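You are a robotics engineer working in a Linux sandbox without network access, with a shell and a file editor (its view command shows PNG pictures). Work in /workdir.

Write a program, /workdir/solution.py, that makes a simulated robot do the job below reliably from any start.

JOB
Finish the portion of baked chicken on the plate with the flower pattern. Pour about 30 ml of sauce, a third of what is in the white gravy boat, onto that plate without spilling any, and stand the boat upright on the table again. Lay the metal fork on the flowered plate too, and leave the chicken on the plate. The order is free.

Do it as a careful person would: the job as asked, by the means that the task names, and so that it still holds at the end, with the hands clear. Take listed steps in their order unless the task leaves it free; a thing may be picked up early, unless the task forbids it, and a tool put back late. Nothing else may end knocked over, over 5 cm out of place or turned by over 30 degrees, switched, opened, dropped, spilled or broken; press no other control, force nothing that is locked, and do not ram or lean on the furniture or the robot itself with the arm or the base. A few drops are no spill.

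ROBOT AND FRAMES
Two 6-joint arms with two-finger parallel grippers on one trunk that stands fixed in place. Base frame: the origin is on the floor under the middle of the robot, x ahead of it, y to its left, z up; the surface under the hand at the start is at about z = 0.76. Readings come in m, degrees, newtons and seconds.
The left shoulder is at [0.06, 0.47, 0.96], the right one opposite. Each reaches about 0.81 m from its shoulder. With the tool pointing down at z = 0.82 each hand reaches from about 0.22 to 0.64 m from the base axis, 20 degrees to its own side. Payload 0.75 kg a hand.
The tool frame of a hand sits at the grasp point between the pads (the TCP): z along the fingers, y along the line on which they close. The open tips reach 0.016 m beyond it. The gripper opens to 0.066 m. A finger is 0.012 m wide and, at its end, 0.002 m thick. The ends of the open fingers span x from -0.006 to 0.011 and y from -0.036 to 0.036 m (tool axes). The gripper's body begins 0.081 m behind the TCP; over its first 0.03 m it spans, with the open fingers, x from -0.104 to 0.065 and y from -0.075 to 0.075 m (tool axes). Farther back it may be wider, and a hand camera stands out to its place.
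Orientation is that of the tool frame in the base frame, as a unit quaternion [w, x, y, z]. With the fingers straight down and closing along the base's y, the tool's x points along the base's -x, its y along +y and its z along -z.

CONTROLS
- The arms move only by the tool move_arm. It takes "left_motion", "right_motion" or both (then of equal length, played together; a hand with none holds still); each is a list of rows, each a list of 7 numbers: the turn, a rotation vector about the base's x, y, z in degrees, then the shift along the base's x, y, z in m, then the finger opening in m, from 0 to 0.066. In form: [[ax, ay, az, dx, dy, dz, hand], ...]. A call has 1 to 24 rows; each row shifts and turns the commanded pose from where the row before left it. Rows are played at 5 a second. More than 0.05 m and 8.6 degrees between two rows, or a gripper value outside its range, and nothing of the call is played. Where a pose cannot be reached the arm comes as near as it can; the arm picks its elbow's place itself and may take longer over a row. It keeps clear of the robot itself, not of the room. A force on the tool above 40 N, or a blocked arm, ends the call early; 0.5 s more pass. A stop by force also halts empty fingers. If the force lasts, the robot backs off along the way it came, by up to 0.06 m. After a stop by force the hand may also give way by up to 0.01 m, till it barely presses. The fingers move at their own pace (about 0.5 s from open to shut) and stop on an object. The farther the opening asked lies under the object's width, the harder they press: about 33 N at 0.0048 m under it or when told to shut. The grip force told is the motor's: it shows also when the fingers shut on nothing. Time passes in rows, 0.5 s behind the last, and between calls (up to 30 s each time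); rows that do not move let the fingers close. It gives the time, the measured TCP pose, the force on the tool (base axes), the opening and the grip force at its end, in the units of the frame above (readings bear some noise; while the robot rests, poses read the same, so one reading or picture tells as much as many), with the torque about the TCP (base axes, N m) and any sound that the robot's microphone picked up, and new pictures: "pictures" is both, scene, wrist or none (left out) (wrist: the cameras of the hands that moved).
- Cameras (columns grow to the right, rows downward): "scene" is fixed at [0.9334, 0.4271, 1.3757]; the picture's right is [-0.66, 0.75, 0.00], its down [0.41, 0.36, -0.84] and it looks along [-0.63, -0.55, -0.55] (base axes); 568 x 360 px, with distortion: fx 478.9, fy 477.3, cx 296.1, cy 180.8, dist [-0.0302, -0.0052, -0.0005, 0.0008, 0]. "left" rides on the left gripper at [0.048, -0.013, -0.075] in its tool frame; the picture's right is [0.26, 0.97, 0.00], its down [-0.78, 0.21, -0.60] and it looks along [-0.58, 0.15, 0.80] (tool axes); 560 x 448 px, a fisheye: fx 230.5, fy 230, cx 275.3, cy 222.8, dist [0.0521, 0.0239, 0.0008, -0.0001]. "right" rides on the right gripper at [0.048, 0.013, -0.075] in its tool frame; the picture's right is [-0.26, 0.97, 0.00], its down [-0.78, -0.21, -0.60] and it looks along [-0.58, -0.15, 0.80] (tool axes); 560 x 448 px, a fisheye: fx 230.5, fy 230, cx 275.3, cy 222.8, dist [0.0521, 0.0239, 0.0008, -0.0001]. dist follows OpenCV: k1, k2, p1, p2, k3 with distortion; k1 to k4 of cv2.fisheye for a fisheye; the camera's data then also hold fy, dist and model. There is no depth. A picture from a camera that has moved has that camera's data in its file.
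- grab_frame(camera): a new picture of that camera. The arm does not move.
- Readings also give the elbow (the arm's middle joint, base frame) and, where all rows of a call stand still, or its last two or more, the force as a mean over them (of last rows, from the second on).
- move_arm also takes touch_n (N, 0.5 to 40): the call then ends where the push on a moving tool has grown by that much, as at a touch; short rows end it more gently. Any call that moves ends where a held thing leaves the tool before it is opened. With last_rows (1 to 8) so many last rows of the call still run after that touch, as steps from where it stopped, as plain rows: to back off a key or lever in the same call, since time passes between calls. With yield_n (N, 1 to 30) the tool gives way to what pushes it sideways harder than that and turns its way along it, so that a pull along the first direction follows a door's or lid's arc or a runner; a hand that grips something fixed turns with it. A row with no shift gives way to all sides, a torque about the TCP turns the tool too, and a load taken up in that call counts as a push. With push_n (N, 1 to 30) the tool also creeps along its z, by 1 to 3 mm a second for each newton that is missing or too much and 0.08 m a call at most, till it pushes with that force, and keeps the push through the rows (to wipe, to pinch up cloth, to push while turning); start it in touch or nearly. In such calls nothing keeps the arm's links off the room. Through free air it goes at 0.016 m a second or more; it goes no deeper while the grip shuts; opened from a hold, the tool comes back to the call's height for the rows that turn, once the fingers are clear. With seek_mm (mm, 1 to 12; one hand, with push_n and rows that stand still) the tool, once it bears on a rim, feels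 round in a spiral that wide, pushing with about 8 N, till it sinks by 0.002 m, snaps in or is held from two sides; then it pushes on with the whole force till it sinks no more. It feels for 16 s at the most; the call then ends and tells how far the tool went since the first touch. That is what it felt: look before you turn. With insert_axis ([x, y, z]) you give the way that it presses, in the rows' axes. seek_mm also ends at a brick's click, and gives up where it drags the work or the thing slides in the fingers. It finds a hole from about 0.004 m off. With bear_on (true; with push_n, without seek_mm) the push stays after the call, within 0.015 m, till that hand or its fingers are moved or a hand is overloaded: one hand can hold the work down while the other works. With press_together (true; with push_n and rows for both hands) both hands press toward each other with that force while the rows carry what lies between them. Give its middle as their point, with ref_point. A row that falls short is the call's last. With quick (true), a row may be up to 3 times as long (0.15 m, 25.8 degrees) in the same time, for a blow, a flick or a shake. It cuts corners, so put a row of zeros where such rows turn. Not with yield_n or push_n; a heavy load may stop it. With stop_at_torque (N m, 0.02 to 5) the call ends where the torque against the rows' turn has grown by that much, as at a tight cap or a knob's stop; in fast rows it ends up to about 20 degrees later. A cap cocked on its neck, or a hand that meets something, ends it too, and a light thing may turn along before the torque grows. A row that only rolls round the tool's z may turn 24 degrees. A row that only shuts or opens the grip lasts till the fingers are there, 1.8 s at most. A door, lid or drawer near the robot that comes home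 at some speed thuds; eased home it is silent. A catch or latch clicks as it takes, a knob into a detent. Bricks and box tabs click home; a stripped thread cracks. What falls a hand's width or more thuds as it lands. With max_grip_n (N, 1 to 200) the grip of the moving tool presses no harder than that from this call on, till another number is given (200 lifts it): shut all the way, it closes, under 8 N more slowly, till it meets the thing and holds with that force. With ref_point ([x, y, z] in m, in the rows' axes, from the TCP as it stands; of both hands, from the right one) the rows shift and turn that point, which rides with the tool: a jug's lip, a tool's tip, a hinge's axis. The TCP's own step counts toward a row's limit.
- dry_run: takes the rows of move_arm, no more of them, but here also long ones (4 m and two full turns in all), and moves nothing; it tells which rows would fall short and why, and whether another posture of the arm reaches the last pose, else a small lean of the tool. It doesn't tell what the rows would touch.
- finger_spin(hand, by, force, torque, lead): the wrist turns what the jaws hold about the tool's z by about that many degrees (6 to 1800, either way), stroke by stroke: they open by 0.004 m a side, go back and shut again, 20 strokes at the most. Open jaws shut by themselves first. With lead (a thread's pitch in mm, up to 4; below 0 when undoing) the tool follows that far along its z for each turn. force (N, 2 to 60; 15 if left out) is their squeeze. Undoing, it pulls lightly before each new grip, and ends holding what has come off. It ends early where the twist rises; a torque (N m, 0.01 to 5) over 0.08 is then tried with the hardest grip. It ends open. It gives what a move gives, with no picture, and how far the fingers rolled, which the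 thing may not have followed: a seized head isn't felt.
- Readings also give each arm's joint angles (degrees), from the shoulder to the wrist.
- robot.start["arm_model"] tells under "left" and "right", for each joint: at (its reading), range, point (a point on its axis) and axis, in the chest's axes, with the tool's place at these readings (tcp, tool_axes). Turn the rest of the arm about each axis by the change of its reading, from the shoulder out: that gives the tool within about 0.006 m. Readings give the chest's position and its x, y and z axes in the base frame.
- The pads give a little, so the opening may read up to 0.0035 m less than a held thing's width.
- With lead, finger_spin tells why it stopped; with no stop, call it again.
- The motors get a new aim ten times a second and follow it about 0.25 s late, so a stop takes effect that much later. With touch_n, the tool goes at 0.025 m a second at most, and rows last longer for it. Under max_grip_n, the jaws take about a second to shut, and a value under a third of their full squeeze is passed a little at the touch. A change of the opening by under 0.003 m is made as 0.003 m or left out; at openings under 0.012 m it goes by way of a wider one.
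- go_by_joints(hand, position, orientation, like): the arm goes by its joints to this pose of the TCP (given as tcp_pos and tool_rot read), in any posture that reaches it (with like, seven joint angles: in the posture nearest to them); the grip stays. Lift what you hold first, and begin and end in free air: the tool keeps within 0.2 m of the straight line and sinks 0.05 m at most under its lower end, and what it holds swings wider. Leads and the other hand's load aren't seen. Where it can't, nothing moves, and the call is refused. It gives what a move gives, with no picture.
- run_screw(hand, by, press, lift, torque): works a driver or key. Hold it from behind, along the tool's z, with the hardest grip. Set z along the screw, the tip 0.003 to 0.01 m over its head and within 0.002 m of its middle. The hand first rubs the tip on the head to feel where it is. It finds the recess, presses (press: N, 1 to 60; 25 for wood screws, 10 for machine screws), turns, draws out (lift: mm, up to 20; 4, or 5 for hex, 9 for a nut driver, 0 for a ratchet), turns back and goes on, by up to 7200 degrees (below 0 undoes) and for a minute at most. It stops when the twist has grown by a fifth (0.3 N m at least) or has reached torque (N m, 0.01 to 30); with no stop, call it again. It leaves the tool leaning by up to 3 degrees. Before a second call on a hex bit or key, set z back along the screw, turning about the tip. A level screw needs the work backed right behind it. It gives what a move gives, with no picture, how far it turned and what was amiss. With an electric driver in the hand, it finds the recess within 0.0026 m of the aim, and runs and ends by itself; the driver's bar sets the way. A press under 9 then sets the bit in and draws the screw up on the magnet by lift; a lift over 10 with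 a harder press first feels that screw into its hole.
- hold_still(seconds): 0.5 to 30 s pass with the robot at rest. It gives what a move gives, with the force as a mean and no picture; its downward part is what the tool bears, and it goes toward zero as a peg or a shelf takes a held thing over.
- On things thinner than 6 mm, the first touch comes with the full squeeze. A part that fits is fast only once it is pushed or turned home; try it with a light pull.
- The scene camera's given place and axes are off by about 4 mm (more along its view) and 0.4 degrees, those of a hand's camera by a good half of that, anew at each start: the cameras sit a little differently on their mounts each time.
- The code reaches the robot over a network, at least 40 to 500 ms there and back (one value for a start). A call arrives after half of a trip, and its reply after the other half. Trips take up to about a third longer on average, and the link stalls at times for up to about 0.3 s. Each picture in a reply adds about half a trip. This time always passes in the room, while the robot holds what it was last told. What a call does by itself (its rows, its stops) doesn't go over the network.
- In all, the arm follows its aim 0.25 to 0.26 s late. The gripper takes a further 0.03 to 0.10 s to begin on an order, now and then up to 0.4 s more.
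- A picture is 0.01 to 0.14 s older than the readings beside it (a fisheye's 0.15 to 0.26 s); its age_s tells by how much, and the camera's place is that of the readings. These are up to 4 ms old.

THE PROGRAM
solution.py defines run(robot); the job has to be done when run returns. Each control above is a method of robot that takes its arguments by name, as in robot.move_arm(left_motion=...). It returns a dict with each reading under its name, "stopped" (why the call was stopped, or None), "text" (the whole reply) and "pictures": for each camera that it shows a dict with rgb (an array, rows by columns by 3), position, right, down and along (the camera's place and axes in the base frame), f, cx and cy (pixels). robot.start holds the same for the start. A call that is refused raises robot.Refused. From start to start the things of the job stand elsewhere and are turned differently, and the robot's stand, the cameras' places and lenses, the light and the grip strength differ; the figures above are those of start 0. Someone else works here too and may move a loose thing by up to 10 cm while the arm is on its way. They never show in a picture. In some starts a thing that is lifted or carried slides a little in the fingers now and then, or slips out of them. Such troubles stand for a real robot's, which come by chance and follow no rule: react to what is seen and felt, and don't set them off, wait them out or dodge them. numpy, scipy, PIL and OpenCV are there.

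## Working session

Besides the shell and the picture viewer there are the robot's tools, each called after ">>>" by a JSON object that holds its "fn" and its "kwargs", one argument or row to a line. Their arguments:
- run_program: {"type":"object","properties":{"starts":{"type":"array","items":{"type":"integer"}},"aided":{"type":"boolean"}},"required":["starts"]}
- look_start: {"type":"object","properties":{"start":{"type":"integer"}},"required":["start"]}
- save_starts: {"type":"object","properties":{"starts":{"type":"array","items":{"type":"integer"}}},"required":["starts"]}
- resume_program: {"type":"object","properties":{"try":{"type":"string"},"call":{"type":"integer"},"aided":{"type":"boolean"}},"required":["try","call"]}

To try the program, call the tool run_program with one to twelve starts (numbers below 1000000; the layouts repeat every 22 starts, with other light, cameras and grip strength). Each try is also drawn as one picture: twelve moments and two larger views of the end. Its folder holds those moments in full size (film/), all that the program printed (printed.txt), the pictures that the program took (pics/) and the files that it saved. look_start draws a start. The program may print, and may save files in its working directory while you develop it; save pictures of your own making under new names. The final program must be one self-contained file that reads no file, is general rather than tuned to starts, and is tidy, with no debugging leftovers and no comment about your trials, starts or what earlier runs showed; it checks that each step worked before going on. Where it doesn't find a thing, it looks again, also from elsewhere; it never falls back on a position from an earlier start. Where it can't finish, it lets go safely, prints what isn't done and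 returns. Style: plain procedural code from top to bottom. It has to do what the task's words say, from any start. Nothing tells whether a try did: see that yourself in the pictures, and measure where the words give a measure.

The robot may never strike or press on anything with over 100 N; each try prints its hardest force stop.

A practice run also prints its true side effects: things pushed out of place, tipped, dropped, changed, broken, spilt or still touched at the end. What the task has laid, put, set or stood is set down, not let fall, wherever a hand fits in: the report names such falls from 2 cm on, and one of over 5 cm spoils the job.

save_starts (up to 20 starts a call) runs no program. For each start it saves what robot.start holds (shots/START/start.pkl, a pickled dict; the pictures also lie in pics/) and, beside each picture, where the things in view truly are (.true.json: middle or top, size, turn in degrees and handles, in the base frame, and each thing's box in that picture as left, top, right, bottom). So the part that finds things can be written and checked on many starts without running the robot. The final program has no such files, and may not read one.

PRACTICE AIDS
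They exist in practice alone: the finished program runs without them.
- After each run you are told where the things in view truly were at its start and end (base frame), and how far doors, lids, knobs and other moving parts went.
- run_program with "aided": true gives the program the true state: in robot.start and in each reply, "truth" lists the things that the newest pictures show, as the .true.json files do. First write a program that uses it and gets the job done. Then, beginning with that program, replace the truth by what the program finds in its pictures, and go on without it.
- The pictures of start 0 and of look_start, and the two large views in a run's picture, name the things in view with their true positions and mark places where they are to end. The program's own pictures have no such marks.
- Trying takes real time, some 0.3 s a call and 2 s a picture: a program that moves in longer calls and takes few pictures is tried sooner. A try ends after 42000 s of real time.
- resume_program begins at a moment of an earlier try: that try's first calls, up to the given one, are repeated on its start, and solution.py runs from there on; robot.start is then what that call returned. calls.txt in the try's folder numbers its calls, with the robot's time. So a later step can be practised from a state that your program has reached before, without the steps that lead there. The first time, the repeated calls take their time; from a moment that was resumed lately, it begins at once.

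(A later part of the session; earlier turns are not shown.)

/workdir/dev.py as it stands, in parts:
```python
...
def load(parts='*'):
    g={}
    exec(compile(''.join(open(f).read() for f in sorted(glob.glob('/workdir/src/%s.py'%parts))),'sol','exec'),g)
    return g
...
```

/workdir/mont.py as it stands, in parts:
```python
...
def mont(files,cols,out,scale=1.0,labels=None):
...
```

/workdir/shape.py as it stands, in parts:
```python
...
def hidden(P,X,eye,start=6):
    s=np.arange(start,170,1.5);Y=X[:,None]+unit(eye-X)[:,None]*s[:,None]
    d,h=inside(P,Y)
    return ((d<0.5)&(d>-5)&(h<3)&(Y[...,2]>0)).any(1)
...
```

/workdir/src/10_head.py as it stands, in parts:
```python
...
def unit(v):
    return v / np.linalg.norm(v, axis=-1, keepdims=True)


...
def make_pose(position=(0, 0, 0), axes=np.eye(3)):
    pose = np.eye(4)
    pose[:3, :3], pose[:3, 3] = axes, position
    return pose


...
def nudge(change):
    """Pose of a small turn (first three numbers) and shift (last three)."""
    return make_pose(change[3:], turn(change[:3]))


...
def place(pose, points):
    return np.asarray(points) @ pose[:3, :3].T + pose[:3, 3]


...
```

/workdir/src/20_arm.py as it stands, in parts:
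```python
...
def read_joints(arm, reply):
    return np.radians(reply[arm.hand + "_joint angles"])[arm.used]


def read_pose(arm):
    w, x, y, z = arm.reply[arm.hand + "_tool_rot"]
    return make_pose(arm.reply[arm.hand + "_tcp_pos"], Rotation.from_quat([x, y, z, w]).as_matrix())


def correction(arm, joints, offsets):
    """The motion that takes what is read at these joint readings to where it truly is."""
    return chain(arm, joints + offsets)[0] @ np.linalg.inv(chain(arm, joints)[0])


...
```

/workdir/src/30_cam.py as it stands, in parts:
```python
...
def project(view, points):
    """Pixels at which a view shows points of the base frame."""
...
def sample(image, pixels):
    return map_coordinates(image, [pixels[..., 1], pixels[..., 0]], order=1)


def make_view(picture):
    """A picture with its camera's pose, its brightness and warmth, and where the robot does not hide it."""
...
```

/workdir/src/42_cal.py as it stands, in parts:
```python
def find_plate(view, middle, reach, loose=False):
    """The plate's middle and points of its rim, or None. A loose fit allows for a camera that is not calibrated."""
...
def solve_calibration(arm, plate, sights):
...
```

```bash
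cd /workdir; cat src/30_cam.py src/32_fit.py src/40_plate.py src/42_cal.py; cat exp4.py rec.py dev.py
```

```text
# ---------------------------------------------------------------- pictures

def project(view, points):
    """Pixels at which a view shows points of the base frame."""
    x, y, z = np.moveaxis((np.asarray(points) - view.pose[:3, 3]) @ view.pose[:3, :3], -1, 0)
    k = view.lens["dist"]
    if view.lens["model"] == "fisheye":
        radius = np.hypot(x, y) + 1e-12
        angle = np.minimum(np.arctan2(radius, z), 1.6)
        scale = angle * np.polyval([k[3], k[2], k[1], k[0], 1], angle ** 2) / radius
        u, v = x * scale, y * scale
    else:
        x, y = x / np.maximum(z, 1e-3), y / np.maximum(z, 1e-3)
        r2 = np.minimum(x * x + y * y, 1.5)
        scale = np.polyval([k[4], k[1], k[0], 1], r2)
        u = x * scale + 2 * k[2] * x * y + k[3] * (r2 + 2 * x * x)
        v = y * scale + 2 * k[3] * x * y + k[2] * (r2 + 2 * y * y)
    return np.stack([view.lens["f"] * u + view.lens["cx"], view.lens["fy"] * v + view.lens["cy"]], -1)


def sample(image, pixels):
    return map_coordinates(image, [pixels[..., 1], pixels[..., 0]], order=1)


def make_view(picture):
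    """A picture with its camera's pose, its brightness and warmth, and where the robot does not hide it."""
    axes = Rotation.from_matrix(np.column_stack([picture[k] for k in ("right", "down", "along")]))
    rgb = np.asarray(picture["rgb"], np.float32)
    logs = np.log(rgb + 12)
    dark = (cv2.GaussianBlur(rgb.max(2), (0, 0), 1) < 45).astype(np.uint8)
    dark = cv2.morphologyEx(dark, cv2.MORPH_OPEN, np.ones((9, 9), np.uint8))
    hidden = cv2.dilate(dark, np.ones((7, 7), np.uint8), borderValue=1)
    return SimpleNamespace(lens=picture, pose=make_pose(picture["position"], axes.as_matrix()), rgb=rgb,
                           light=logs.mean(2), warmth=logs[..., 0] - logs[..., 2],
                           clear=1 - hidden.astype(np.float32))


def top_view(view, z, middle, reach, step):
    """The view resampled onto a level square at height z; rows run along x and columns along y."""
    ticks = np.arange(-reach, reach + step / 2, step)
    points = np.stack(np.meshgrid(middle[0] + ticks, middle[1] + ticks, [z], indexing="ij"), -1)[:, :, 0]
    pixels = project(view, points).astype(np.float32)
    light, warmth, clear = (cv2.remap(image, pixels, None, cv2.INTER_LINEAR)
                            for image in (view.light, view.warmth, view.clear))
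    return SimpleNamespace(points=points, pixels=pixels, step=step, light=light, warmth=warmth, clear=clear > 0.9)


def edge_field(top, faint=0.02):
    """Edges of a top view as complex numbers: twice the normal's angle, and a strength up to 1."""
    slopes = []
    for image in (top.light, 1.5 * top.warmth):
        image = cv2.GaussianBlur(image, (0, 0), 0.7)
        slopes.append(np.gradient(image, axis=0) + 1j * np.gradient(image, axis=1))
    return sum(s * s for s in slopes) / (sum(np.abs(s) ** 2 for s in slopes) + faint ** 2) * top.clear


def spread(top, image, points, weights):
    """For each cell of a top view, the weighted sum of an image over points laid out around that cell."""
    cells = np.rint(points[:, :2] / top.step).astype(int)
    half = np.abs(cells).max()
    kernel = np.zeros((2 * half + 1, 2 * half + 1), np.result_type(weights, np.float32))
    np.add.at(kernel, (half - cells[:, 0], half - cells[:, 1]), weights)
    return fftconvolve(image, kernel, "same").real


def match_outline(top, edges, points, normals):
    """For each cell, the share of an outline that lies on edges of the right direction."""
    return spread(top, edges, points, (normals[:, 0] - 1j * normals[:, 1]) ** 2 / len(points))


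def best_cell(score):
    return np.unravel_index(np.argmax(score), score.shape)


def take_view(robot, arm=None):
    """A new view from the scene camera or, set right by its calibration, from an arm's camera."""
    name = arm.hand if arm else "scene"
    view = make_view(robot.grab_frame(camera=name)["pictures"][name])
    if arm:
        view.joints, view.tool = read_joints(arm, arm.reply), read_pose(arm)
        view.on_tool = np.linalg.inv(view.tool) @ view.pose
        view.pose = camera_pose(arm, view, arm.offsets, arm.mount)
    return view


def camera_pose(arm, view, offsets, mount):
    return correction(arm, view.joints, offsets) @ view.tool @ nudge(mount) @ view.on_tool


def any_edge(view, profiles):
    slopes = [np.gradient(sample(image, profiles).mean(2), axis=1) for image in (view.light, view.warmth)]
    return np.hypot(slopes[0], 1.5 * slopes[1])


def white_edge(view, profiles):
    """Edges that go from white to something darker or warmer."""
    return np.gradient(sample(1.5 * view.warmth - view.light, profiles).mean(2), axis=1)


def find_edges(view, pixels, normals, reach, strength):
    """How far along each normal the best edge lies, whether there is one, and whether the place is in sight."""
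    steps = np.arange(-reach - 1, reach + 1.01, 0.5)
    sideways = np.linspace(-2, 2, 5)[:, None] * normals[:, None, None, ::-1] * [-1, 1]
    profiles = pixels[:, None, None] + steps[:, None, None] * normals[:, None, None] + sideways
    slope = np.pad(strength(view, profiles), ((0, 0), (1, 1)), "edge")
    slope = np.maximum(slope[:, :-2] + 2 * slope[:, 1:-1] + slope[:, 2:], 0) / 4
    before, here, after = slope[:, :-2], slope[:, 1:-1], slope[:, 2:]
    merit = np.sqrt(here) * (here >= before) * (here >= after) * np.exp(-(steps[1:-1] / reach) ** 2)
    best = np.arange(len(pixels)), merit.argmax(1)
    shift = steps[1:-1][best[1]] + ((after - before) / (4 * (2 * here - before - after) + 1e-9))[best]
    in_sight = sample(view.clear, pixels) > 0.99
    return shift, in_sight & (merit[best] > 0) & (here[best] > 0.008) & (np.abs(shift) < reach), in_sight


def fit_outline(view, outline, spread_of, strength, reaches):
    """Find the small change of a model, each number within about `spread_of`, that lays its outline on edges.

    outline(change) gives a function from changes to points in the base frame, and the tangents there.
    Returns the change, the points that found an edge, and their share of those in sight.
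    """
    change, prior = np.zeros(len(spread_of)), 1 / np.square(spread_of)
    for reach in reaches:
        points_at, tangents = outline(change)
        points = points_at(change)
        pixels = project(view, points)
        along = unit(project(view, points + 1e-4 * tangents) - pixels + 1e-12)
        normals = along[:, ::-1] * [-1, 1]
        shift, found, in_sight = find_edges(view, pixels, normals, reach, strength)
        slopes = np.transpose([np.sum((project(view, points_at(change + step)) - pixels) * normals, 1) / 1e-5
                               for step in 1e-5 * np.eye(len(change))])
        step = np.zeros(len(change))
        for _ in range(4):
            weights = found / (1 + ((shift - slopes @ step) / (reach / 3)) ** 2) ** 2 / (reach / 2) ** 2
            step = np.linalg.solve(slopes.T @ (slopes * weights[:, None]) + np.diag(prior),
                                   slopes.T @ (weights * shift) - prior * change)
        change = change + step
    matched = found & (np.abs(shift - slopes @ step) < 1.2)
    return change, points_at(change)[matched], matched.sum() / max(in_sight.sum(), 0.3 * len(points))


# ---------------------------------------------------------------- the plate

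PLATE_RADIUS, PLATE_HEIGHT = 0.134, 0.0215
AROUND = toward(np.linspace(-np.pi, np.pi, 120, endpoint=False))


def search_plate(view, middle, reach):
    """Middle of a plate-sized circle with a pale, patterned border, and how well it matches."""
    top = top_view(view, TABLE + PLATE_HEIGHT, middle, reach + PLATE_RADIUS, 0.0025)
    edges = edge_field(top)
    rim = np.max([match_outline(top, edges, AROUND * PLATE_RADIUS * size, AROUND)
                  for size in (0.94, 0.97, 1.0, 1.03, 1.06)], axis=0)
    ground = cv2.morphologyEx(top.light, cv2.MORPH_CLOSE, np.ones((5, 5), np.uint8))
    pale = (ground > np.percentile(top.light[top.clear], 50)) & (top.warmth < np.median(top.warmth[top.clear]))
    marks = np.minimum((ground - top.light) / 0.08, 1) * pale * top.clear
    border = np.concatenate([AROUND * radius for radius in np.linspace(0.098, 0.122, 8)])
    even = np.full(len(border), 1 / len(border))
    score = rim * np.minimum(spread(top, marks, border, even) / 0.2, 1) * spread(top, pale * 1.0, border, even)
    cell = best_cell(score)
    return top.points[cell], score[cell], (top, score, rim, marks)


def find_plate(view, middle, reach, loose=False):
    """The plate's middle and points of its rim, or None. A loose fit allows for a camera that is not calibrated."""
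    guess, score = search_plate(view, middle, reach)[:2]
    rim, tangents = AROUND * PLATE_RADIUS, np.cross(UP, AROUND)
    spread_of = [4 * DEG, 4 * DEG, 1e-5, 0.02, 0.02, 0.02] if loose else [0.4 * DEG, 0.4 * DEG, 1e-5, 0.01, 0.01, 0.003]
    change, points, share = fit_outline(view, lambda _: (lambda c: guess + place(nudge(c), rim), tangents),
                                        spread_of, white_edge, (9, 7, 5, 3, 2, 2) if loose else (4, 3, 2, 2))
    print("   plate", round(score, 2), round(share, 2), len(points), (guess + change[3:]).round(4))  # DEV
    if score < 0.2 or share < 0.55:
        return None
    return guess + change[3:], points


def plate_views(arm, plate):
    """Poses from which an arm sees the plate from several sides, with the wrist turned differently."""
    poses = []
    for side, highest, roll in ((0, 75, 90), (40, 60, 180), (-40, 60, 180), (0, 55, -90)):
        for elevation in np.radians(np.arange(highest, 29, -5)):
            azimuth = bearing(arm.shoulder - plate) + side * DEG
            near = aimed_pose(plate, azimuth, elevation, 0.2, roll * DEG)
            pose = shifted(near, -near[:3, 2] * (raised(near) - near)[2, 3] / np.sin(elevation))
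            if joint_room(arm, solve_joints(arm, pose, arm.home)) > 15 * DEG:
                poses.append(pose)
                break
    return poses


def calibrate(arm, plate):
    """Find the offsets of an arm's joints and of its camera's mount from views of the plate's rim.

    Returns the plate's middle, or None if the views do not agree.
    """
    sights = []
    for pose in plate_views(arm, plate):
        travel(arm, pose)
        view = take_view(arm.robot, arm)
        seen = find_plate(view, plate, 0.08, loose=True)
        if seen:
            sights.append((view, unit(place(np.linalg.inv(view.pose), seen[1]))))
    return solve_calibration(arm, plate, sights)


def solve_calibration(arm, plate, sights):
    if len(sights) < 3:
        return None
    spread_of = np.r_[np.radians([1.5, 1, 1, 3, 3, 3]), [0.004] * 3, [0.0025] * 3, 0.009, 0.009, 0.001,
                      np.tile([0.002] * 3 + [0.0007] * 3, len(sights))]

    def misfit(scaled):
        offsets, mount, shift, wobbles = np.split(scaled * spread_of, [6, 12, 15])
        parts = [scaled]
        for (view, rays), wobble in zip(sights, wobbles.reshape(-1, 6)):
            camera = camera_pose(arm, view, offsets, mount + wobble)
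            eye, rays = camera[:3, 3] - plate - shift, rays @ camera[:3, :3].T
            parts.append((np.linalg.norm(eye - rays * eye[2] / rays[:, 2:], axis=1) - PLATE_RADIUS) / 0.0016)
        return np.concatenate(parts)

    plate = np.r_[plate[:2], TABLE + PLATE_HEIGHT]
    fit = least_squares(misfit, np.zeros(len(spread_of)))
    offsets, mount, shift, _ = np.split(fit.x * spread_of, [6, 12, 15])
    print("   cal", arm.hand, len(sights), "cost", round(2 * fit.cost, 1), (offsets / DEG).round(1), (mount[3:] * 1000).round(1), (plate + shift).round(4))  # DEV
    if 2 * fit.cost > 150:
        return None
    arm.offsets, arm.mount, arm.calibrated = offsets, mount, True
    restart_goal(arm)
    return plate + shift


def run(robot):
    arms = {h: make_arm(robot, h) for h in HANDS}
    for a in arms.values():
        move(a, raised(a.goal)); park(a)
    plate = find_plate(take_view(robot), [0.55, 0], 0.5)[0]
    print(robot.truth['flowered plate']['centre'])
    for a in arms.values():
        robot.tag = 'cal'
        calibrate(a, plate)
        b = robot.truth['gravy boat']; hd = (b['yaw'] + 180) * DEG
        if (a.hand == 'left') == (b['yaw'] > 0):
            B = level_pose(b['centre'], TABLE, hd)
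            robot.tag = 'boat'
            travel(a, raised(aimed_pose(place(B, [0, 0, 0.06]), hd + np.pi, 70 * DEG, 0.16))); take_view(robot, a)
            for d in (0.13, 0.06):
                move(a, aimed_pose(place(B, [-0.08, 0, 0.047]), hd + np.pi, 60 * DEG, d)); settle(a); take_view(robot, a)
            move(a, raised(a.goal))
        if a.hand == 'right':
            robot.tag = 'fork'
            f = robot.truth['dinner fork']
            travel(a, raised(aimed_pose(np.array(f['centre']), 0, 90 * DEG, 0.16))); take_view(robot, a)
        park(a)

import pickle
np.set_printoptions(precision=4, suppress=True, linewidth=170)
class Rec:
    """records every call"""
    def __init__(s, robot):
        s.r = robot; s.start = robot.start; s.Refused = robot.Refused; s.log = [("start", {}, robot.start)]; s.truth = {}; s.extra = {}; s.note(robot.start)
    def note(s, r):
        for t in r.get("truth") or []:
            if t["name"] != "baked chicken thigh": s.truth[t["name"]] = t
    def __getattr__(s, name):
        def call(**kw):
            r = getattr(s.r, name)(**kw); s.log.append((name, kw, r)); s.note(r); return r
        return call
    def save(s): pickle.dump((s.log, s.extra), open("log.pkl", "wb"))
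_take_view = take_view
def take_view(robot, arm=None):
    v = _take_view(robot, arm); v.n = len(robot.log) - 1
    robot.extra[v.n] = dict(pose=v.pose, hand=arm.hand if arm else "scene", tool=hand_pose(arm) if arm else None, tag=getattr(robot, "tag", None) if "tag" in robot.__dict__ else None,
                            offsets=arm.offsets if arm else None, mount=arm.mount if arm else None, truth=dict(robot.truth))
    return v
_run = run
def run(robot):
    robot = Rec(robot)
    try: _run(robot)
    finally: robot.save()
import pickle,json,glob,numpy as np,cv2,time
from mont import mont
def load(parts='*'):
    g={}
    exec(compile(''.join(open(f).read() for f in sorted(glob.glob('/workdir/src/%s.py'%parts))),'sol','exec'),g)
    return g
def shot(s):
    st=pickle.load(open(f'/workdir/shots/{s}/start.pkl','rb'));T={}
    for c in ['scene','left','right']:
        for t in json.load(open(f'/workdir/shots/{s}/pics/000_{c}.true.json'))['things']: T.setdefault(t['name'],t)
    return st,T
def gray(a,lo=None,hi=None):
    lo=a.min() if lo is None else lo;hi=a.max() if hi is None else hi
    return cv2.cvtColor((np.clip((a-lo)/(hi-lo+1e-9),0,1)*255).astype(np.uint8),cv2.COLOR_GRAY2BGR)
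```

```bash
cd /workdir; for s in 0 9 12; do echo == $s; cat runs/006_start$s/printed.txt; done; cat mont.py
cat > t3.py <<'E'
import sys
from dev import *
g=load()
ims=[];labs=[]
for s in [9,12]:
    log,ex=pickle.load(open(f'runs/006_start{s}/log.pkl','rb'))
    for n,e in ex.items():
        if e['tag']!='cal':continue
        p=log[n][2]['pictures'][e['hand']]
        v=g['make_view'](p)
        pl=np.array(e['truth']['flowered plate']['centre'])
        r=g['find_plate'](v,pl,0.08,True)
        im=cv2.cvtColor(np.array(p['rgb']),cv2.COLOR_RGB2BGR)
        if r:
            for u in g['project'](v,r[1]): cv2.circle(im,tuple(int(x) for x in u),2,(0,0,255),-1)
        ims.append(im);labs.append(f'{s} {n} {e["hand"]}')
mont(ims,4,'v/a.png',0.7,labs)
E
python3 t3.py
```

```text
== 0
   plate 0.77 1.0 120 [ 0.5406 -0.0092  0.7774]
[0.54, 0.0, 0.771]
   plate 0.58 0.92 110 [ 0.5505 -0.0064  0.7882]
   plate 0.55 0.9 108 [ 0.5444 -0.0129  0.7919]
   plate 0.52 0.91 109 [0.5448 0.0028 0.7775]
   plate 0.63 0.92 111 [ 0.5438 -0.0013  0.7875]
   cal left 4 cost 10.1 [-0.4  0.2 -0.3  2.1  1.6 -1.2] [-1.4  2.2  1. ] [ 0.5336 -0.004   0.7816]
   plate 0.61 0.96 112 [0.5311 0.0017 0.7753]
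   plate 0.52 0.9 95 [0.5354 0.0081 0.7862]
   plate 0.68 0.9 108 [ 0.5342 -0.0086  0.7665]
   plate 0.66 0.85 96 [ 0.5376 -0.0018  0.7709]
   cal right 4 cost 15.6 [ 0.5  0.2 -0.1 -2.7 -0.8 -0.5] [ 0.1  0.4 -6.3] [ 0.5455 -0.0065  0.7809]
== 9
   plate 0.75 1.0 120 [0.5875 0.0493 0.7736]
[0.59, 0.05, 0.771]
   plate 0.56 0.91 109 [0.5993 0.0688 0.7708]
   plate 0.44 0.85 102 [0.6094 0.0654 0.7859]
   plate 0.33 0.93 103 [0.5834 0.0644 0.7593]
   plate 0.42 0.47 56 [0.5831 0.0613 0.7822]
   cal left 3 cost 14.0 [-0.5 -0.2 -0.   3.7 -2.5  7.1] [ 0.6  1.4 -3.1] [0.5957 0.0408 0.7813]
   plate 0.56 0.87 104 [0.5831 0.0667 0.7877]
   plate 0.3 0.6 72 [0.5886 0.069  0.7848]
   plate 0.57 0.86 103 [0.5793 0.0654 0.774 ]
   plate 0.44 0.78 84 [0.5884 0.0619 0.7906]
   cal right 4 cost 300.1 [-0.4  0.  -0.3 -1.3  1.3 -2.9] [ 4.5 -0.5 -0.6] [0.5872 0.0505 0.7825]
== 12
   plate 0.77 1.0 120 [0.5332 0.0525 0.7809]
[0.54, 0.05, 0.771]
   plate 0.54 0.9 95 [0.5393 0.0376 0.7825]
   plate 0.62 0.91 109 [0.5343 0.038  0.7766]
   plate 0.49 0.91 109 [0.5437 0.04   0.7888]
   plate 0.63 0.91 109 [0.5404 0.0414 0.7866]
   cal left 4 cost 6.2 [ 0.3 -0.2  0.3 -1.6  1.2 -0.8] [-0.1  0.9 -1.9] [0.5353 0.0521 0.7814]
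   plate 0.65 0.96 115 [0.5348 0.0506 0.7742]
   plate 0.58 0.94 101 [0.5356 0.0526 0.7805]
   plate 0.63 0.57 69 [0.5284 0.0477 0.7787]
   plate 0.7 0.86 103 [0.5371 0.048  0.7707]
   cal right 4 cost 99.7 [ 0.9 -0.3  0.1 -1.6 -0.5 -1.1] [ 0.6  0.2 -1.9] [0.5362 0.0518 0.781 ]
import sys,cv2,numpy as np
def mont(files,cols,out,scale=1.0,labels=None):
    ims=[]
    for i,f in enumerate(files):
        im=cv2.imread(f) if isinstance(f,str) else f.copy()
        if scale!=1: im=cv2.resize(im,None,fx=scale,fy=scale,interpolation=cv2.INTER_AREA if scale<1 else cv2.INTER_CUBIC)
        lab=labels[i] if labels else (f if isinstance(f,str) else str(i))
        cv2.putText(im,str(lab)[-40:],(3,14),0,0.45,(0,255,255),1)
        ims.append(im)
    h=max(i.shape[0] for i in ims);w=max(i.shape[1] for i in ims)
    rows=(len(ims)+cols-1)//cols
    M=np.zeros((rows*h,cols*w,3),np.uint8)
    for k,im in enumerate(ims):
        r,c=divmod(k,cols);M[r*h:r*h+im.shape[0],c*w:c*w+im.shape[1]]=im
    cv2.imwrite(out,M)
if __name__=='__main__':
    mont(sys.argv[4:],int(sys.argv[2]),sys.argv[1],float(sys.argv[3]))
   plate 0.56 0.91 109 [0.5993 0.0688 0.7708]
   plate 0.43 0.85 102 [0.6094 0.0654 0.7859]
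   plate 0.33 0.93 103 [0.5834 0.0644 0.7593]
   plate 0.42 0.47 56 [0.5831 0.0613 0.7822]
   plate 0.55 0.87 104 [0.5831 0.0667 0.7877]
   plate 0.31 0.6 72 [0.5886 0.069  0.7848]
   plate 0.56 0.86 103 [0.5793 0.0654 0.774 ]
   plate 0.43 0.78 84 [0.5884 0.0619 0.7906]
   plate 0.55 0.9 95 [0.5393 0.0376 0.7825]
   plate 0.62 0.91 109 [0.5343 0.038  0.7766]
   plate 0.49 0.91 109 [0.5437 0.04   0.7888]
   plate 0.63 0.91 109 [0.5404 0.0414 0.7866]
   plate 0.64 0.96 115 [0.5348 0.0506 0.7742]
   plate 0.58 0.94 101 [0.5356 0.0526 0.7805]
   plate 0.62 0.57 69 [0.5284 0.0477 0.7787]
   plate 0.7 0.86 103 [0.5371 0.048  0.7707]
```

View /workdir/v/a.png

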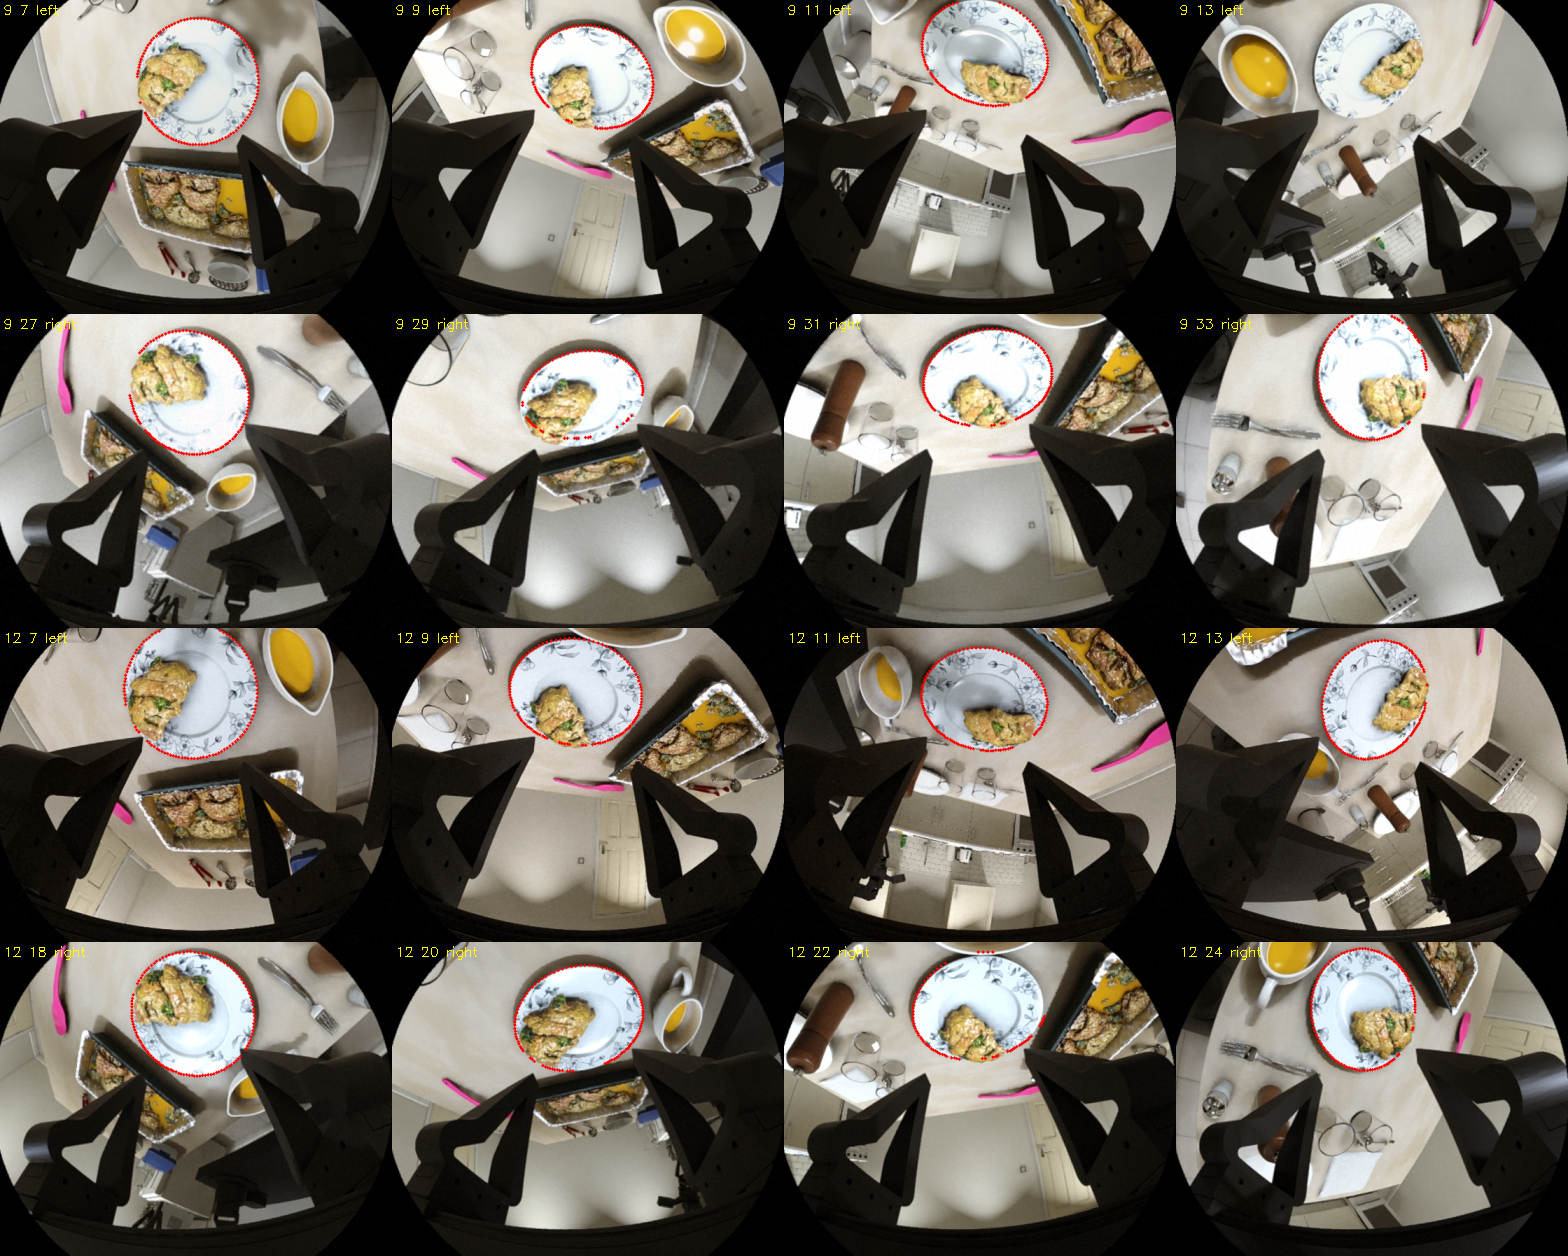

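```bash
cd /workdir; cat > t4.py <<'E'
import sys
from dev import *
g=load()
ims=[];labs=[]
for s in [0,9,12]:
    log,ex=pickle.load(open(f'runs/006_start{s}/log.pkl','rb'))
    for n,e in ex.items():
        if e['tag'] not in('boat','fork'):continue
        p=log[n][2]['pictures'][e['hand']]
        im=cv2.cvtColor(np.array(p['rgb']),cv2.COLOR_RGB2BGR)
        ims.append(im[:300]);labs.append(f'{s} {n} {e["hand"]}')
mont(ims,4,'v/a.png',0.8,labs)
E
python3 t4.py; cat shape.py | head -80
```

```text
import pickle,numpy as np,cv2
from cam import *
from lib0 import *
from mont import mont
from scipy.interpolate import CubicSpline,PchipInterpolator
from scipy.ndimage import map_coordinates
# mm. boat frame: x to spout, y left, z up
ZS=np.array([3,8,16,26,38,50,60,70.])
P0=dict(uc=[12.],a=[70.],b=[44.5],sp=[14.],w=[0.35],zr=[70,0,0,0.],rho=[2.],
        k=[0.5,0.62,0.78,0.92,1.02,1.04,1.02,1.0],kb=[0]*8,spz=[0,0,0,0,0.05,0.2,0.5,1.],rr=[0]*5,pinch=[0.],
        hx=[-57,-70,-85,-95,-96,-88,-70,-52.],hz=[57,63,62,54,44,34,27,23.],hr=[4.,6.7],
        sauce=[27,12,58,37,0.],pose=[0.]*4)
keys=list(P0);sz=[len(P0[k]) for k in keys]
def pack(P): return np.concatenate([np.array(P[k],float) for k in keys])
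def unpack(x): return dict(zip(keys,np.split(x,np.cumsum(sz)[:-1])))
def wrap(p): return (p+np.pi)%(2*np.pi)-np.pi
def rimz(P,ph):
    g=np.exp(-(wrap(ph)/P['w'][0])**2)
    return P['zr'][0]+P['zr'][1]*np.cos(ph)+P['zr'][2]*np.cos(2*ph)+P['zr'][3]*g
def rim(P,ph):
    g=np.exp(-(wrap(ph)/P['w'][0])**2)
    r=1+0.01*sum(P['rr'][i]*np.cos((i+3)*ph) for i in range(5))
    return np.stack([P['uc'][0]+P['a'][0]*np.cos(ph)*r+P['sp'][0]*g,P['b'][0]*np.sin(ph)*r*(1-0.1*P['pinch'][0]*g),rimz(P,ph)],-1)
def body(P,ph,z):
    g=np.exp(-(wrap(ph)/P['w'][0])**2)
    k=CubicSpline(ZS,P['k'],bc_type='natural')(z);kb=k+CubicSpline(ZS,P['kb'],bc_type='natural')(z);s=CubicSpline(ZS,P['spz'],bc_type='natural')(z)
    return np.stack([P['uc'][0]+P['a'][0]*k*np.cos(ph)+P['sp'][0]*g*s,P['b'][0]*kb*np.sin(ph)*(1-0.1*P['pinch'][0]*g*s),z+(rimz(P,ph)-70)*(z/70)**2],-1)
def handle(P,t):
    return np.stack([CubicSpline(np.arange(8),P['hx'])(t),0*t,CubicSpline(np.arange(8),P['hz'])(t)],-1)
def sauce(P,ph):
    z,u,a,b,e=P['sauce']
    return np.stack([u+a*np.cos(ph)+e*np.cos(2*ph),b*np.sin(ph),z+0*ph],-1)
def unit(v): return v/np.linalg.norm(v,axis=-1,keepdims=True)
def inside(P,X):
    z=np.clip(X[...,2],3,70);k=CubicSpline(ZS,P['k'],bc_type='natural')(z)
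    ph=np.arctan2(X[...,1]/P['b'][0],(X[...,0]-P['uc'][0])/P['a'][0]);B=body(P,ph,z)
    return np.hypot(X[...,0]-P['uc'][0],X[...,1])-np.hypot(B[...,0]-P['uc'][0],B[...,1]),X[...,2]-rimz(P,ph)
def hidden(P,X,eye,start=6):
    s=np.arange(start,170,1.5);Y=X[:,None]+unit(eye-X)[:,None]*s[:,None]
    d,h=inside(P,Y)
    return ((d<0.5)&(d>-5)&(h<3)&(Y[...,2]>0)).any(1)
def select(P,eye):
    out=[]
    ph=np.linspace(-np.pi,np.pi,100,endpoint=False);C=rim(P,ph);T=unit(rim(P,ph+1e-3)-C);V=unit(eye-C);m=unit(np.cross(T,V))
    for sg in(1,-1):
        X=C+sg*m*P['rho'][0];ok=(sg*m[:,2]>-0.25)&~hidden(P,X+sg*m*2.5,eye,8)&(np.abs((T*V).sum(1))<0.9)
        out.append(('rim',ph[ok],sg*m[ok],T[ok]))
    Z,PH=np.meshgrid(np.linspace(8,62,28),np.linspace(-np.pi,np.pi,121),indexing='ij')
    B=body(P,PH,Z);N=unit(np.cross(body(P,PH+1e-3,Z)-B,body(P,PH,Z+1e-2)-B));f=(N*unit(eye-B)).sum(-1)
    i,j=np.nonzero(f[:,:-1]*f[:,1:]<0);w=f[i,j]/(f[i,j]-f[i,j+1]);p1=PH[i,j]+w*(PH[0,1]-PH[0,0]);z1=Z[i,j];n1=N[i,j]
    i,j=np.nonzero(f[:-1]*f[1:]<0);w=f[i,j]/(f[i,j]-f[i+1,j]);p2=PH[i,j];z2=Z[i,j]+w*2;n2=N[i,j]
    p,z,n=np.r_[p1,p2],np.r_[z1,z2],np.r_[n1,n2]
    if len(p):
        X=body(P,p,z);ok=~hidden(P,X+n*3,eye,3)
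        out.append(('body',(p[ok],z[ok]),n[ok],unit(np.cross(n,eye-X))[ok]))
    t=np.linspace(0.8,6.2,22);C=handle(P,t);T=unit(handle(P,t+1e-3)-C);V=unit(eye-C);m=unit(np.cross(T,V))
    for sg in(1,-1):
        X=C+sg*m*6;ok=~hidden(P,X,eye)&(np.abs((T*V).sum(1))<0.8)
        Y=handle(P,np.linspace(0,7,60));dd=Y[None]-X[:,None];al=(dd*V[:,None]).sum(-1);pe=np.linalg.norm(dd-al[...,None]*V[:,None],axis=-1)
        ok&=~((np.abs(al)>14)&(pe<9)).any(1)
        out.append(('handle',t[ok],sg*m[ok],T[ok]))
    ph=np.linspace(-np.pi,np.pi,60,endpoint=False);C=sauce(P,ph);T=unit(sauce(P,ph+1e-3)-C);m=np.cross(T,[0,0,1.])
    ok=~hidden(P,C+[0,0,2]-m*2,eye,12)
    out.append(('sauce',ph[ok],m[ok],T[ok]))
    return out
def points(P,sel):
    X=[]
    for kind,par,m,T in sel:
        if kind=='rim': X.append(rim(P,par)+m*P['rho'][0])
        if kind=='body': X.append(body(P,*par))
        if kind=='sauce': X.append(sauce(P,par))
        if kind=='handle':
            e=np.array([P['hr'][0],P['hr'][1],P['hr'][0]]);X.append(handle(P,par)+m*e**2/np.linalg.norm(m*e,axis=1,keepdims=True))
    return np.concatenate(X)
def world(P):
    return rv([0,0,-90+P['pose'][3]]),np.array([0.34,0.115,0.76])+P['pose'][:3]/1000
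def feats(c):
    f=c['rgb'].astype(np.float32)+8;l=np.log(f)
    return [cv2.GaussianBlur(x,(0,0),0.7) for x in (l.mean(2),1.5*(l[...,0]-l[...,2]))],cv2.GaussianBlur(1-f[...,2]/f[...,0],(0,0),0.6),cv2.dilate((cv2.GaussianBlur(c['rgb'].max(2),(0,0),1)<42).astype(np.float32),np.ones((5,5)))
def search(c,px,n,kinds,K):
```

View /workdir/v/a.png

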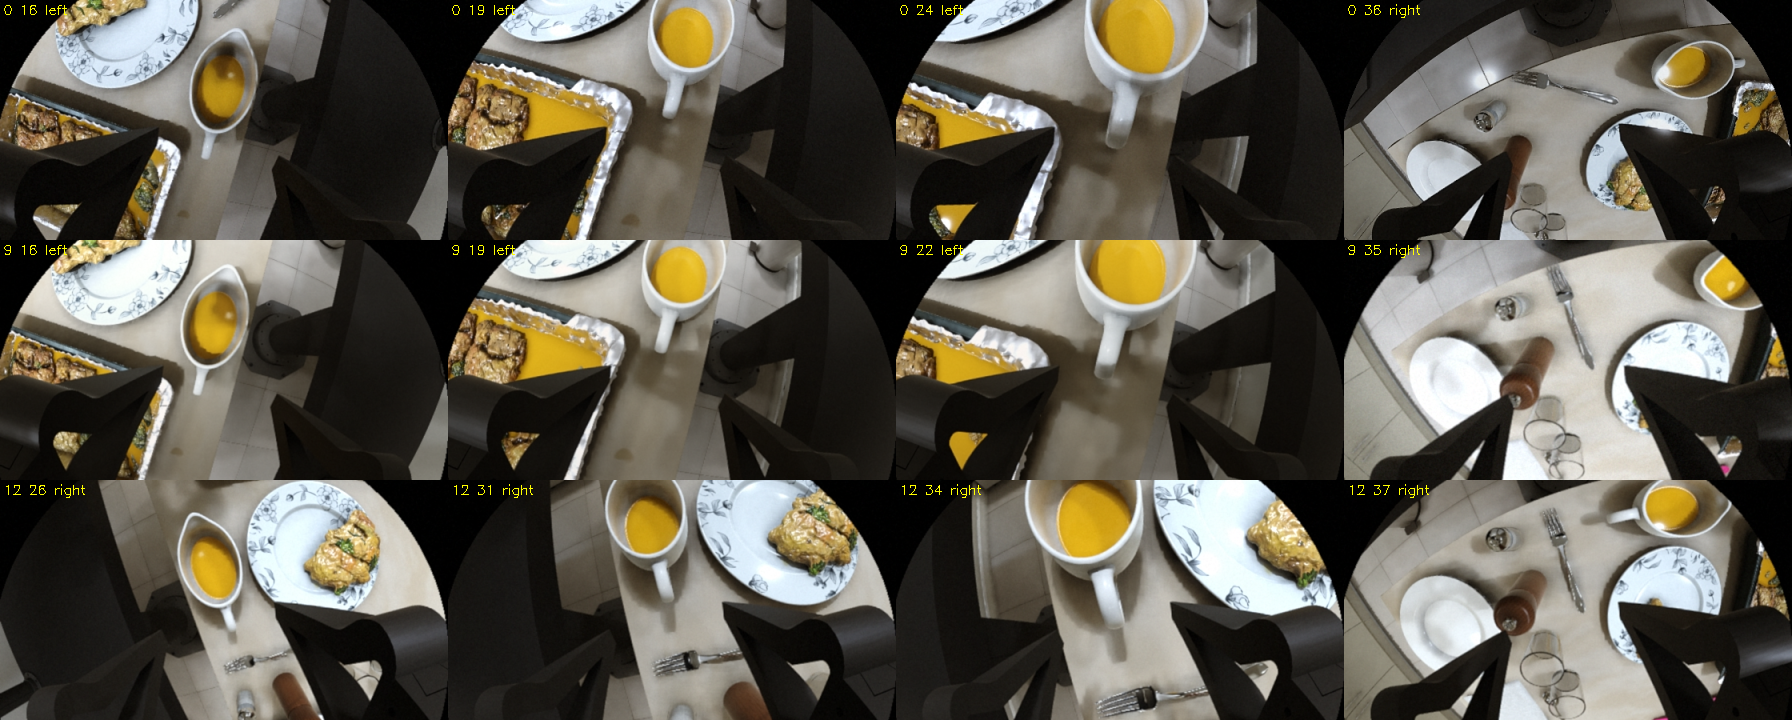

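```bash
cd /workdir; cat > src/32_fit.py <<'E'
def take_view(robot, arm=None):
    """A new view from the scene camera or, set right by its calibration, from an arm's camera."""
    name = arm.hand if arm else "scene"
    view = make_view(robot.grab_frame(camera=name)["pictures"][name])
    if arm:
        view.joints, view.tool = read_joints(arm, arm.reply), read_pose(arm)
        view.on_tool = np.linalg.inv(view.tool) @ view.pose
        view.pose = camera_pose(arm, view, arm.offsets, arm.mount)
    return view


def camera_pose(arm, view, offsets, mount):
    return correction(arm, view.joints, offsets) @ view.tool @ nudge(mount) @ view.on_tool


def edge_profiles(view, image, pixels, normals, steps):
    """How steeply an image falls along the normal at each pixel, at each step from it."""
    sideways = np.linspace(-2, 2, 5)[:, None] * normals[:, None, None, ::-1] * [-1, 1]
    spots = pixels[:, None, None] + steps[:, None, None] * normals[:, None, None] + sideways
    fall = -np.gradient(gaussian_filter1d(sample(image, spots).mean(2), 1, axis=1, mode="nearest"), axis=1)
    return np.maximum(fall, 0) * (sample(view.clear, spots).min(2) > 0.99)


def nearest_edges(profiles, steps, expected, reach):
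    """Where on each profile the best edge near the expected place lies, and whether there is one."""
    before, here, after = profiles[:, :-2], profiles[:, 1:-1], profiles[:, 2:]
    off = (steps[1:-1] - expected[:, None]) / reach
    merit = np.sqrt(here) * (here >= np.maximum(before, after)) * np.exp(-off ** 2) * (np.abs(off) < 1)
    best = np.arange(len(profiles)), merit.argmax(1)
    shift = steps[1:-1][best[1]] + ((after - before) / (4 * (2 * here - before - after) + 1e-9))[best]
    return shift, (merit[best] > 0) & (here[best] > FAINT_EDGE)


def agreed_step(profiles, steps, slopes, prior):
    """Of many model changes that each fit a few edges, the one that lays most of the outline on edges."""
    merit = profiles / (profiles + 3 * FAINT_EDGE)
    peaks = np.pad(merit[:, 1:-1] * (merit[:, 1:-1] > np.maximum(merit[:, :-2], merit[:, 2:])), ((0, 0), (1, 1)))
    odds = peaks ** 3 / (np.sum(peaks ** 2, 1, keepdims=True) + 0.01) + 1e-12
    drawn = np.random.default_rng(0).choice(odds.size, (3000, len(prior) + 1), p=odds.ravel() / odds.sum())
    points, places = np.unravel_index(drawn, odds.shape)
    across = slopes[points].transpose(0, 2, 1)
    trials = np.linalg.solve(across @ slopes[points] + np.diag(prior), across @ steps[places][..., None])[..., 0]
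    cells = np.broadcast_arrays(np.arange(len(slopes)), (trials @ slopes.T - steps[0]) * 2)
    return trials[np.argmax(map_coordinates(merit, cells, order=1).sum(1) - 0.3 * trials ** 2 @ prior)]


def fit_outline(view, image, outline, spread_of, reach):
    """Find the change of a model, each number within about `spread_of`, that lays its outline on edges.

    outline(change) gives a function from changes to points in the base frame, and directions there in which
    the image falls. Edges are sought within `reach` pixels. Returns the change, the points that found an edge,
    and their share of those in sight.
    """
    change, prior = np.zeros(len(spread_of)), 1 / np.square(spread_of)
    for attempt, near in enumerate((2.5, 2.5, 2, 1.5)):
        points_at, tangents = outline(change)
        points = points_at(change)
        pixels = project(view, points)
        normals = unit(project(view, points + 1e-4 * tangents) - pixels + 1e-12)[:, ::-1] * [-1, 1]
        slopes = np.transpose([np.sum((project(view, points_at(change + step)) - pixels) * normals, 1) / 1e-5
                               for step in 1e-5 * np.eye(len(change))])
        steps = np.arange(-reach, reach + 0.1, 0.5) if attempt == 0 else np.arange(-4, 4.1, 0.5)
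        profiles = edge_profiles(view, image, pixels, normals, steps)
        step = agreed_step(profiles, steps, slopes, prior) if attempt == 0 else np.zeros(len(change))
        shift, found = nearest_edges(profiles, steps, slopes @ step, near)
        for _ in range(4):
            weights = found / (1 + (2 * (shift - slopes @ step) / near) ** 2) ** 2
            step = np.linalg.solve(slopes.T @ (slopes * weights[:, None]) + np.diag(prior),
                                   slopes.T @ (weights * shift) - prior * change)
        change = change + step
    matched = found & (np.abs(shift - slopes @ step) < 1.2)
    in_sight = np.sum(sample(view.clear, pixels) > 0.99)
    return change, points_at(change)[matched], matched.sum() / max(in_sight, 0.3 * len(points))


E
python3 - <<'E'
import re
s=open('src/10_head.py').read()
s=s.replace("from scipy.ndimage import map_coordinates","from scipy.ndimage import gaussian_filter1d, map_coordinates")
open('src/10_head.py','w').write(s)
s=open('src/30_cam.py').read()
s=s.replace("pictures\n\ndef project","pictures\n\nFAINT_EDGE = 0.008\n\n\ndef project")
s=s.replace("""    return SimpleNamespace(lens=picture, pose=make_pose(picture["position"], axes.as_matrix()), rgb=rgb,
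                           light=logs.mean(2), warmth=logs[..., 0] - logs[..., 2],
                           clear=1 - hidden.astype(np.float32))""","""    light, warmth = logs.mean(2), logs[..., 0] - logs[..., 2]
    return SimpleNamespace(lens=picture, pose=make_pose(picture["position"], axes.as_matrix()), rgb=rgb, light=light,
                           warmth=warmth, white=light - 1.5 * warmth, clear=1 - hidden.astype(np.float32))""")
open('src/30_cam.py','w').write(s)
s=open('src/42_cal.py').read()
s=s.replace("""fit_outline(view, lambda _: (lambda c: guess + place(nudge(c), rim), tangents),
                                        spread_of, white_edge, (9, 7, 5, 3, 2, 2) if loose else (4, 3, 2, 2))""","""fit_outline(view, view.white, lambda _: (lambda c: guess + place(nudge(c), rim), tangents),
                                        spread_of, 14 if loose else 6)""")
open('src/42_cal.py','w').write(s)
E
time python3 t3.py
```

```text
   plate 0.56 0.91 109 [0.5993 0.0688 0.7708]
   plate 0.43 0.87 104 [0.6094 0.0654 0.7859]
   plate 0.33 0.93 103 [0.5834 0.0644 0.7594]
   plate 0.42 0.88 105 [0.5903 0.0605 0.7634]
   plate 0.55 0.87 104 [0.5831 0.0667 0.7878]
   plate 0.31 0.85 95 [0.5909 0.0643 0.8018]
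   plate 0.56 0.85 102 [0.5793 0.0655 0.7741]
   plate 0.43 0.77 83 [0.5884 0.0619 0.7906]
   plate 0.55 0.92 97 [0.5392 0.0378 0.7823]
   plate 0.62 0.89 107 [0.5343 0.0381 0.7767]
   plate 0.49 0.9 108 [0.5437 0.04   0.7889]
   plate 0.63 0.91 109 [0.5404 0.0414 0.7867]
   plate 0.64 0.96 115 [0.5348 0.0506 0.7743]
   plate 0.58 0.94 101 [0.5356 0.0526 0.7805]
   plate 0.62 0.82 99 [0.5363 0.042  0.7694]
   plate 0.7 0.86 103 [0.5372 0.048  0.7707]
real	0m2.008s
user	0m2.925s
sys	0m0.191s
```

```bash
cd /workdir; cat >> dev.py <<'E'
from types import SimpleNamespace
np.set_printoptions(precision=4, suppress=True, linewidth=170)
def replay(g,run):
    """arms and views of a recorded run"""
    log,ex=pickle.load(open(glob.glob(f'/workdir/runs/{run}/log.pkl')[0],'rb'))
    robot=SimpleNamespace(start=log[0][2]);arms={h:g['make_arm'](robot,h) for h in('left','right')};V=[]
    for n,e in ex.items():
        h=e['hand'];v=g['make_view'](log[n][2]['pictures'][h]);v.n=n;v.hand=h;v.tag=e['tag'];v.truth=e['truth'];v.e=e
        if h!='scene':
            a=arms[h];k=n
            while h+'_tcp_pos' not in log[k][2]:k-=1
            a.reply=log[k][2];v.reply=a.reply
            v.joints,v.tool=g['read_joints'](a,a.reply),g['read_pose'](a);v.on_tool=np.linalg.inv(v.tool)@v.pose
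            v.raw=v.pose;v.pose=e['pose']
        V.append(v)
    return log,arms,V
def bgr(v): return cv2.cvtColor(np.clip(v.rgb,0,255).astype(np.uint8),cv2.COLOR_RGB2BGR)
def dots(g,im,v,P,c=(0,0,255),k=1,r=1):
    if len(P):
        for u in g['project'](v,P): cv2.circle(im,tuple(int(round(((x+.5)*k-.5)*8)) for x in u),int(r*8),c,-1,cv2.LINE_AA,3)
    return im
def big(v,k): return cv2.resize(bgr(v),None,fx=k,fy=k,interpolation=cv2.INTER_CUBIC)
E
cat > t3.py <<'E'
from dev import *
g=load();globals().update(g)
for s in [0,9,12]:
    log,arms,V=replay(g,f'006_start{s}')
    for h,a in arms.items():
        S=[]
        for v in V:
            if v.tag=='cal' and v.hand==h:
                pl=np.array(v.truth['flowered plate']['centre']);r=find_plate(v,pl,.08,True)
                S.append((v,unit(place(np.linalg.inv(v.pose),r[1]))))
        a.aim=read_pose(a);solve_calibration(a,pl,S)
E
python3 t3.py | grep cal; python3 - <<'E'
import pickle
log,ex=pickle.load(open('/workdir/runs/006_start0/log.pkl','rb'))
for n in (7,):print(log[n][0],log[n][2].keys())
print(log[6][2]['text']); print([ (k,v) for k,v in log[7][2]['pictures']['left'].items() if k!='rgb'])
E
```

```text
   cal left 4 cost 9.7 [-0.8  0.2 -0.3  2.1  1.6 -1.2] [-1.3  2.2  0.9] [ 0.5368 -0.0004  0.7816]
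   cal right 4 cost 15.7 [ 0.9  0.2 -0.2 -2.7 -0.8 -0.4] [ 0.1  0.4 -6.2] [ 0.5418 -0.0022  0.7808]
   cal left 4 cost 15.3 [-0.6 -0.1 -0.1  3.7 -2.5  7.3] [ 0.6  1.3 -3.5] [0.5968 0.0422 0.7813]
   cal right 4 cost 15.4 [ 0.6  0.4 -0.2 -3.2  2.1  1.8] [-0.1 -1.4 -3. ] [0.5851 0.0427 0.7813]
   cal left 4 cost 6.9 [ 0.2 -0.1  0.3 -1.6  1.2 -0.8] [-0.1  0.9 -1.9] [0.5368 0.0535 0.7814]
   cal right 4 cost 20.8 [ 0.5  0.   0.  -1.6 -0.5 -1.6] [-0.1  0.8 -6.8] [0.5388 0.0463 0.7808]
grab_frame dict_keys(['stopped', 'text', 'taken', 'truth', 'pictures'])
t: 12.8
left_tcp_pos: [0.4762, 0.0535, 1.0181]
left_tool_rot: [0.071, -0.38, 0.909, -0.155]
left_ft_force: [-19.6, 19.6, -8.9]
left_wrist_torque: [0.08, 0.02, 0.0]
left_finger_gap: 0.066
left_grasp_force: 0.1
left_joint angles: [45.3, 35.9, 0.0, 46.9, -1.0, 77.7, 90.7]
left_elbow: [0.218, 0.311, 1.1681]
right_tcp_pos: [0.3542, -0.3779, 1.0699]
right_tool_rot: [-0.004, -0.001, 1.0, 0.001]
right_ft_force: [9.2, 3.3, 2.8]
right_wrist_torque: [-0.02, -0.21, -0.09]
right_finger_gap: 0.066
right_grasp_force: 0.1
right_joint angles: [17.2, -9.3, 0.0, 98.6, 0.3, 91.3, 17.1]
right_elbow: [0.0701, -0.4668, 1.2661]
left joints allow a turn about the tool's z of: [260.0, -80.0]
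chest position: [-0.0, 0.0, 0.9601]
chest axes: [[1.0, 0.0, 0.0], [0.0, 1.0, 0.0], [0.0, 0.0, 1.0]]
[('position', array([0.4329, 0.0288, 1.0928])), ('right', array([-0.8255,  0.458 , -0.3298])), ('down', array([0.2572, 0.8255, 0.5025])), ('along', array([ 0.5024,  0.33  , -0.7992])), ('f', 230.5), ('cx', 275.3), ('cy', 222.8), ('fy', 230.0), ('dist', array([ 0.0521,  0.0239,  0.0008, -0.0001])), ('model', 'fisheye'), ('age_s', 0.21)]
```

```bash
cd /workdir
python3 - <<'E'
from dev import *
log=pickle.load(open('/workdir/runs/004_start0/log.pkl','rb'))
ims=[];labs=[]
for i,(t,r) in enumerate(log):
    if 'pictures' in r and 'left' in (r['pictures'] or {}):
        ims.append(cv2.cvtColor(np.array(r['pictures']['left']['rgb']),cv2.COLOR_RGB2BGR)[:280,60:500]);labs.append(f'{i} {t}')
print(labs)
mont(ims[1:17],4,'v/a.png',0.9,labs[1:17])
E
```

```text
['0 start', '2 go', '3 go', '4 go', '5 go', '6 go', '7 go', '8 go', '9 a15', '11 a30', '13 a36', '15 a42', '17 a46', '19 a50', '21 a54', '23 a58', '25 a62', '27 a62', '29 a40', '31 a20', '33 a0']
```

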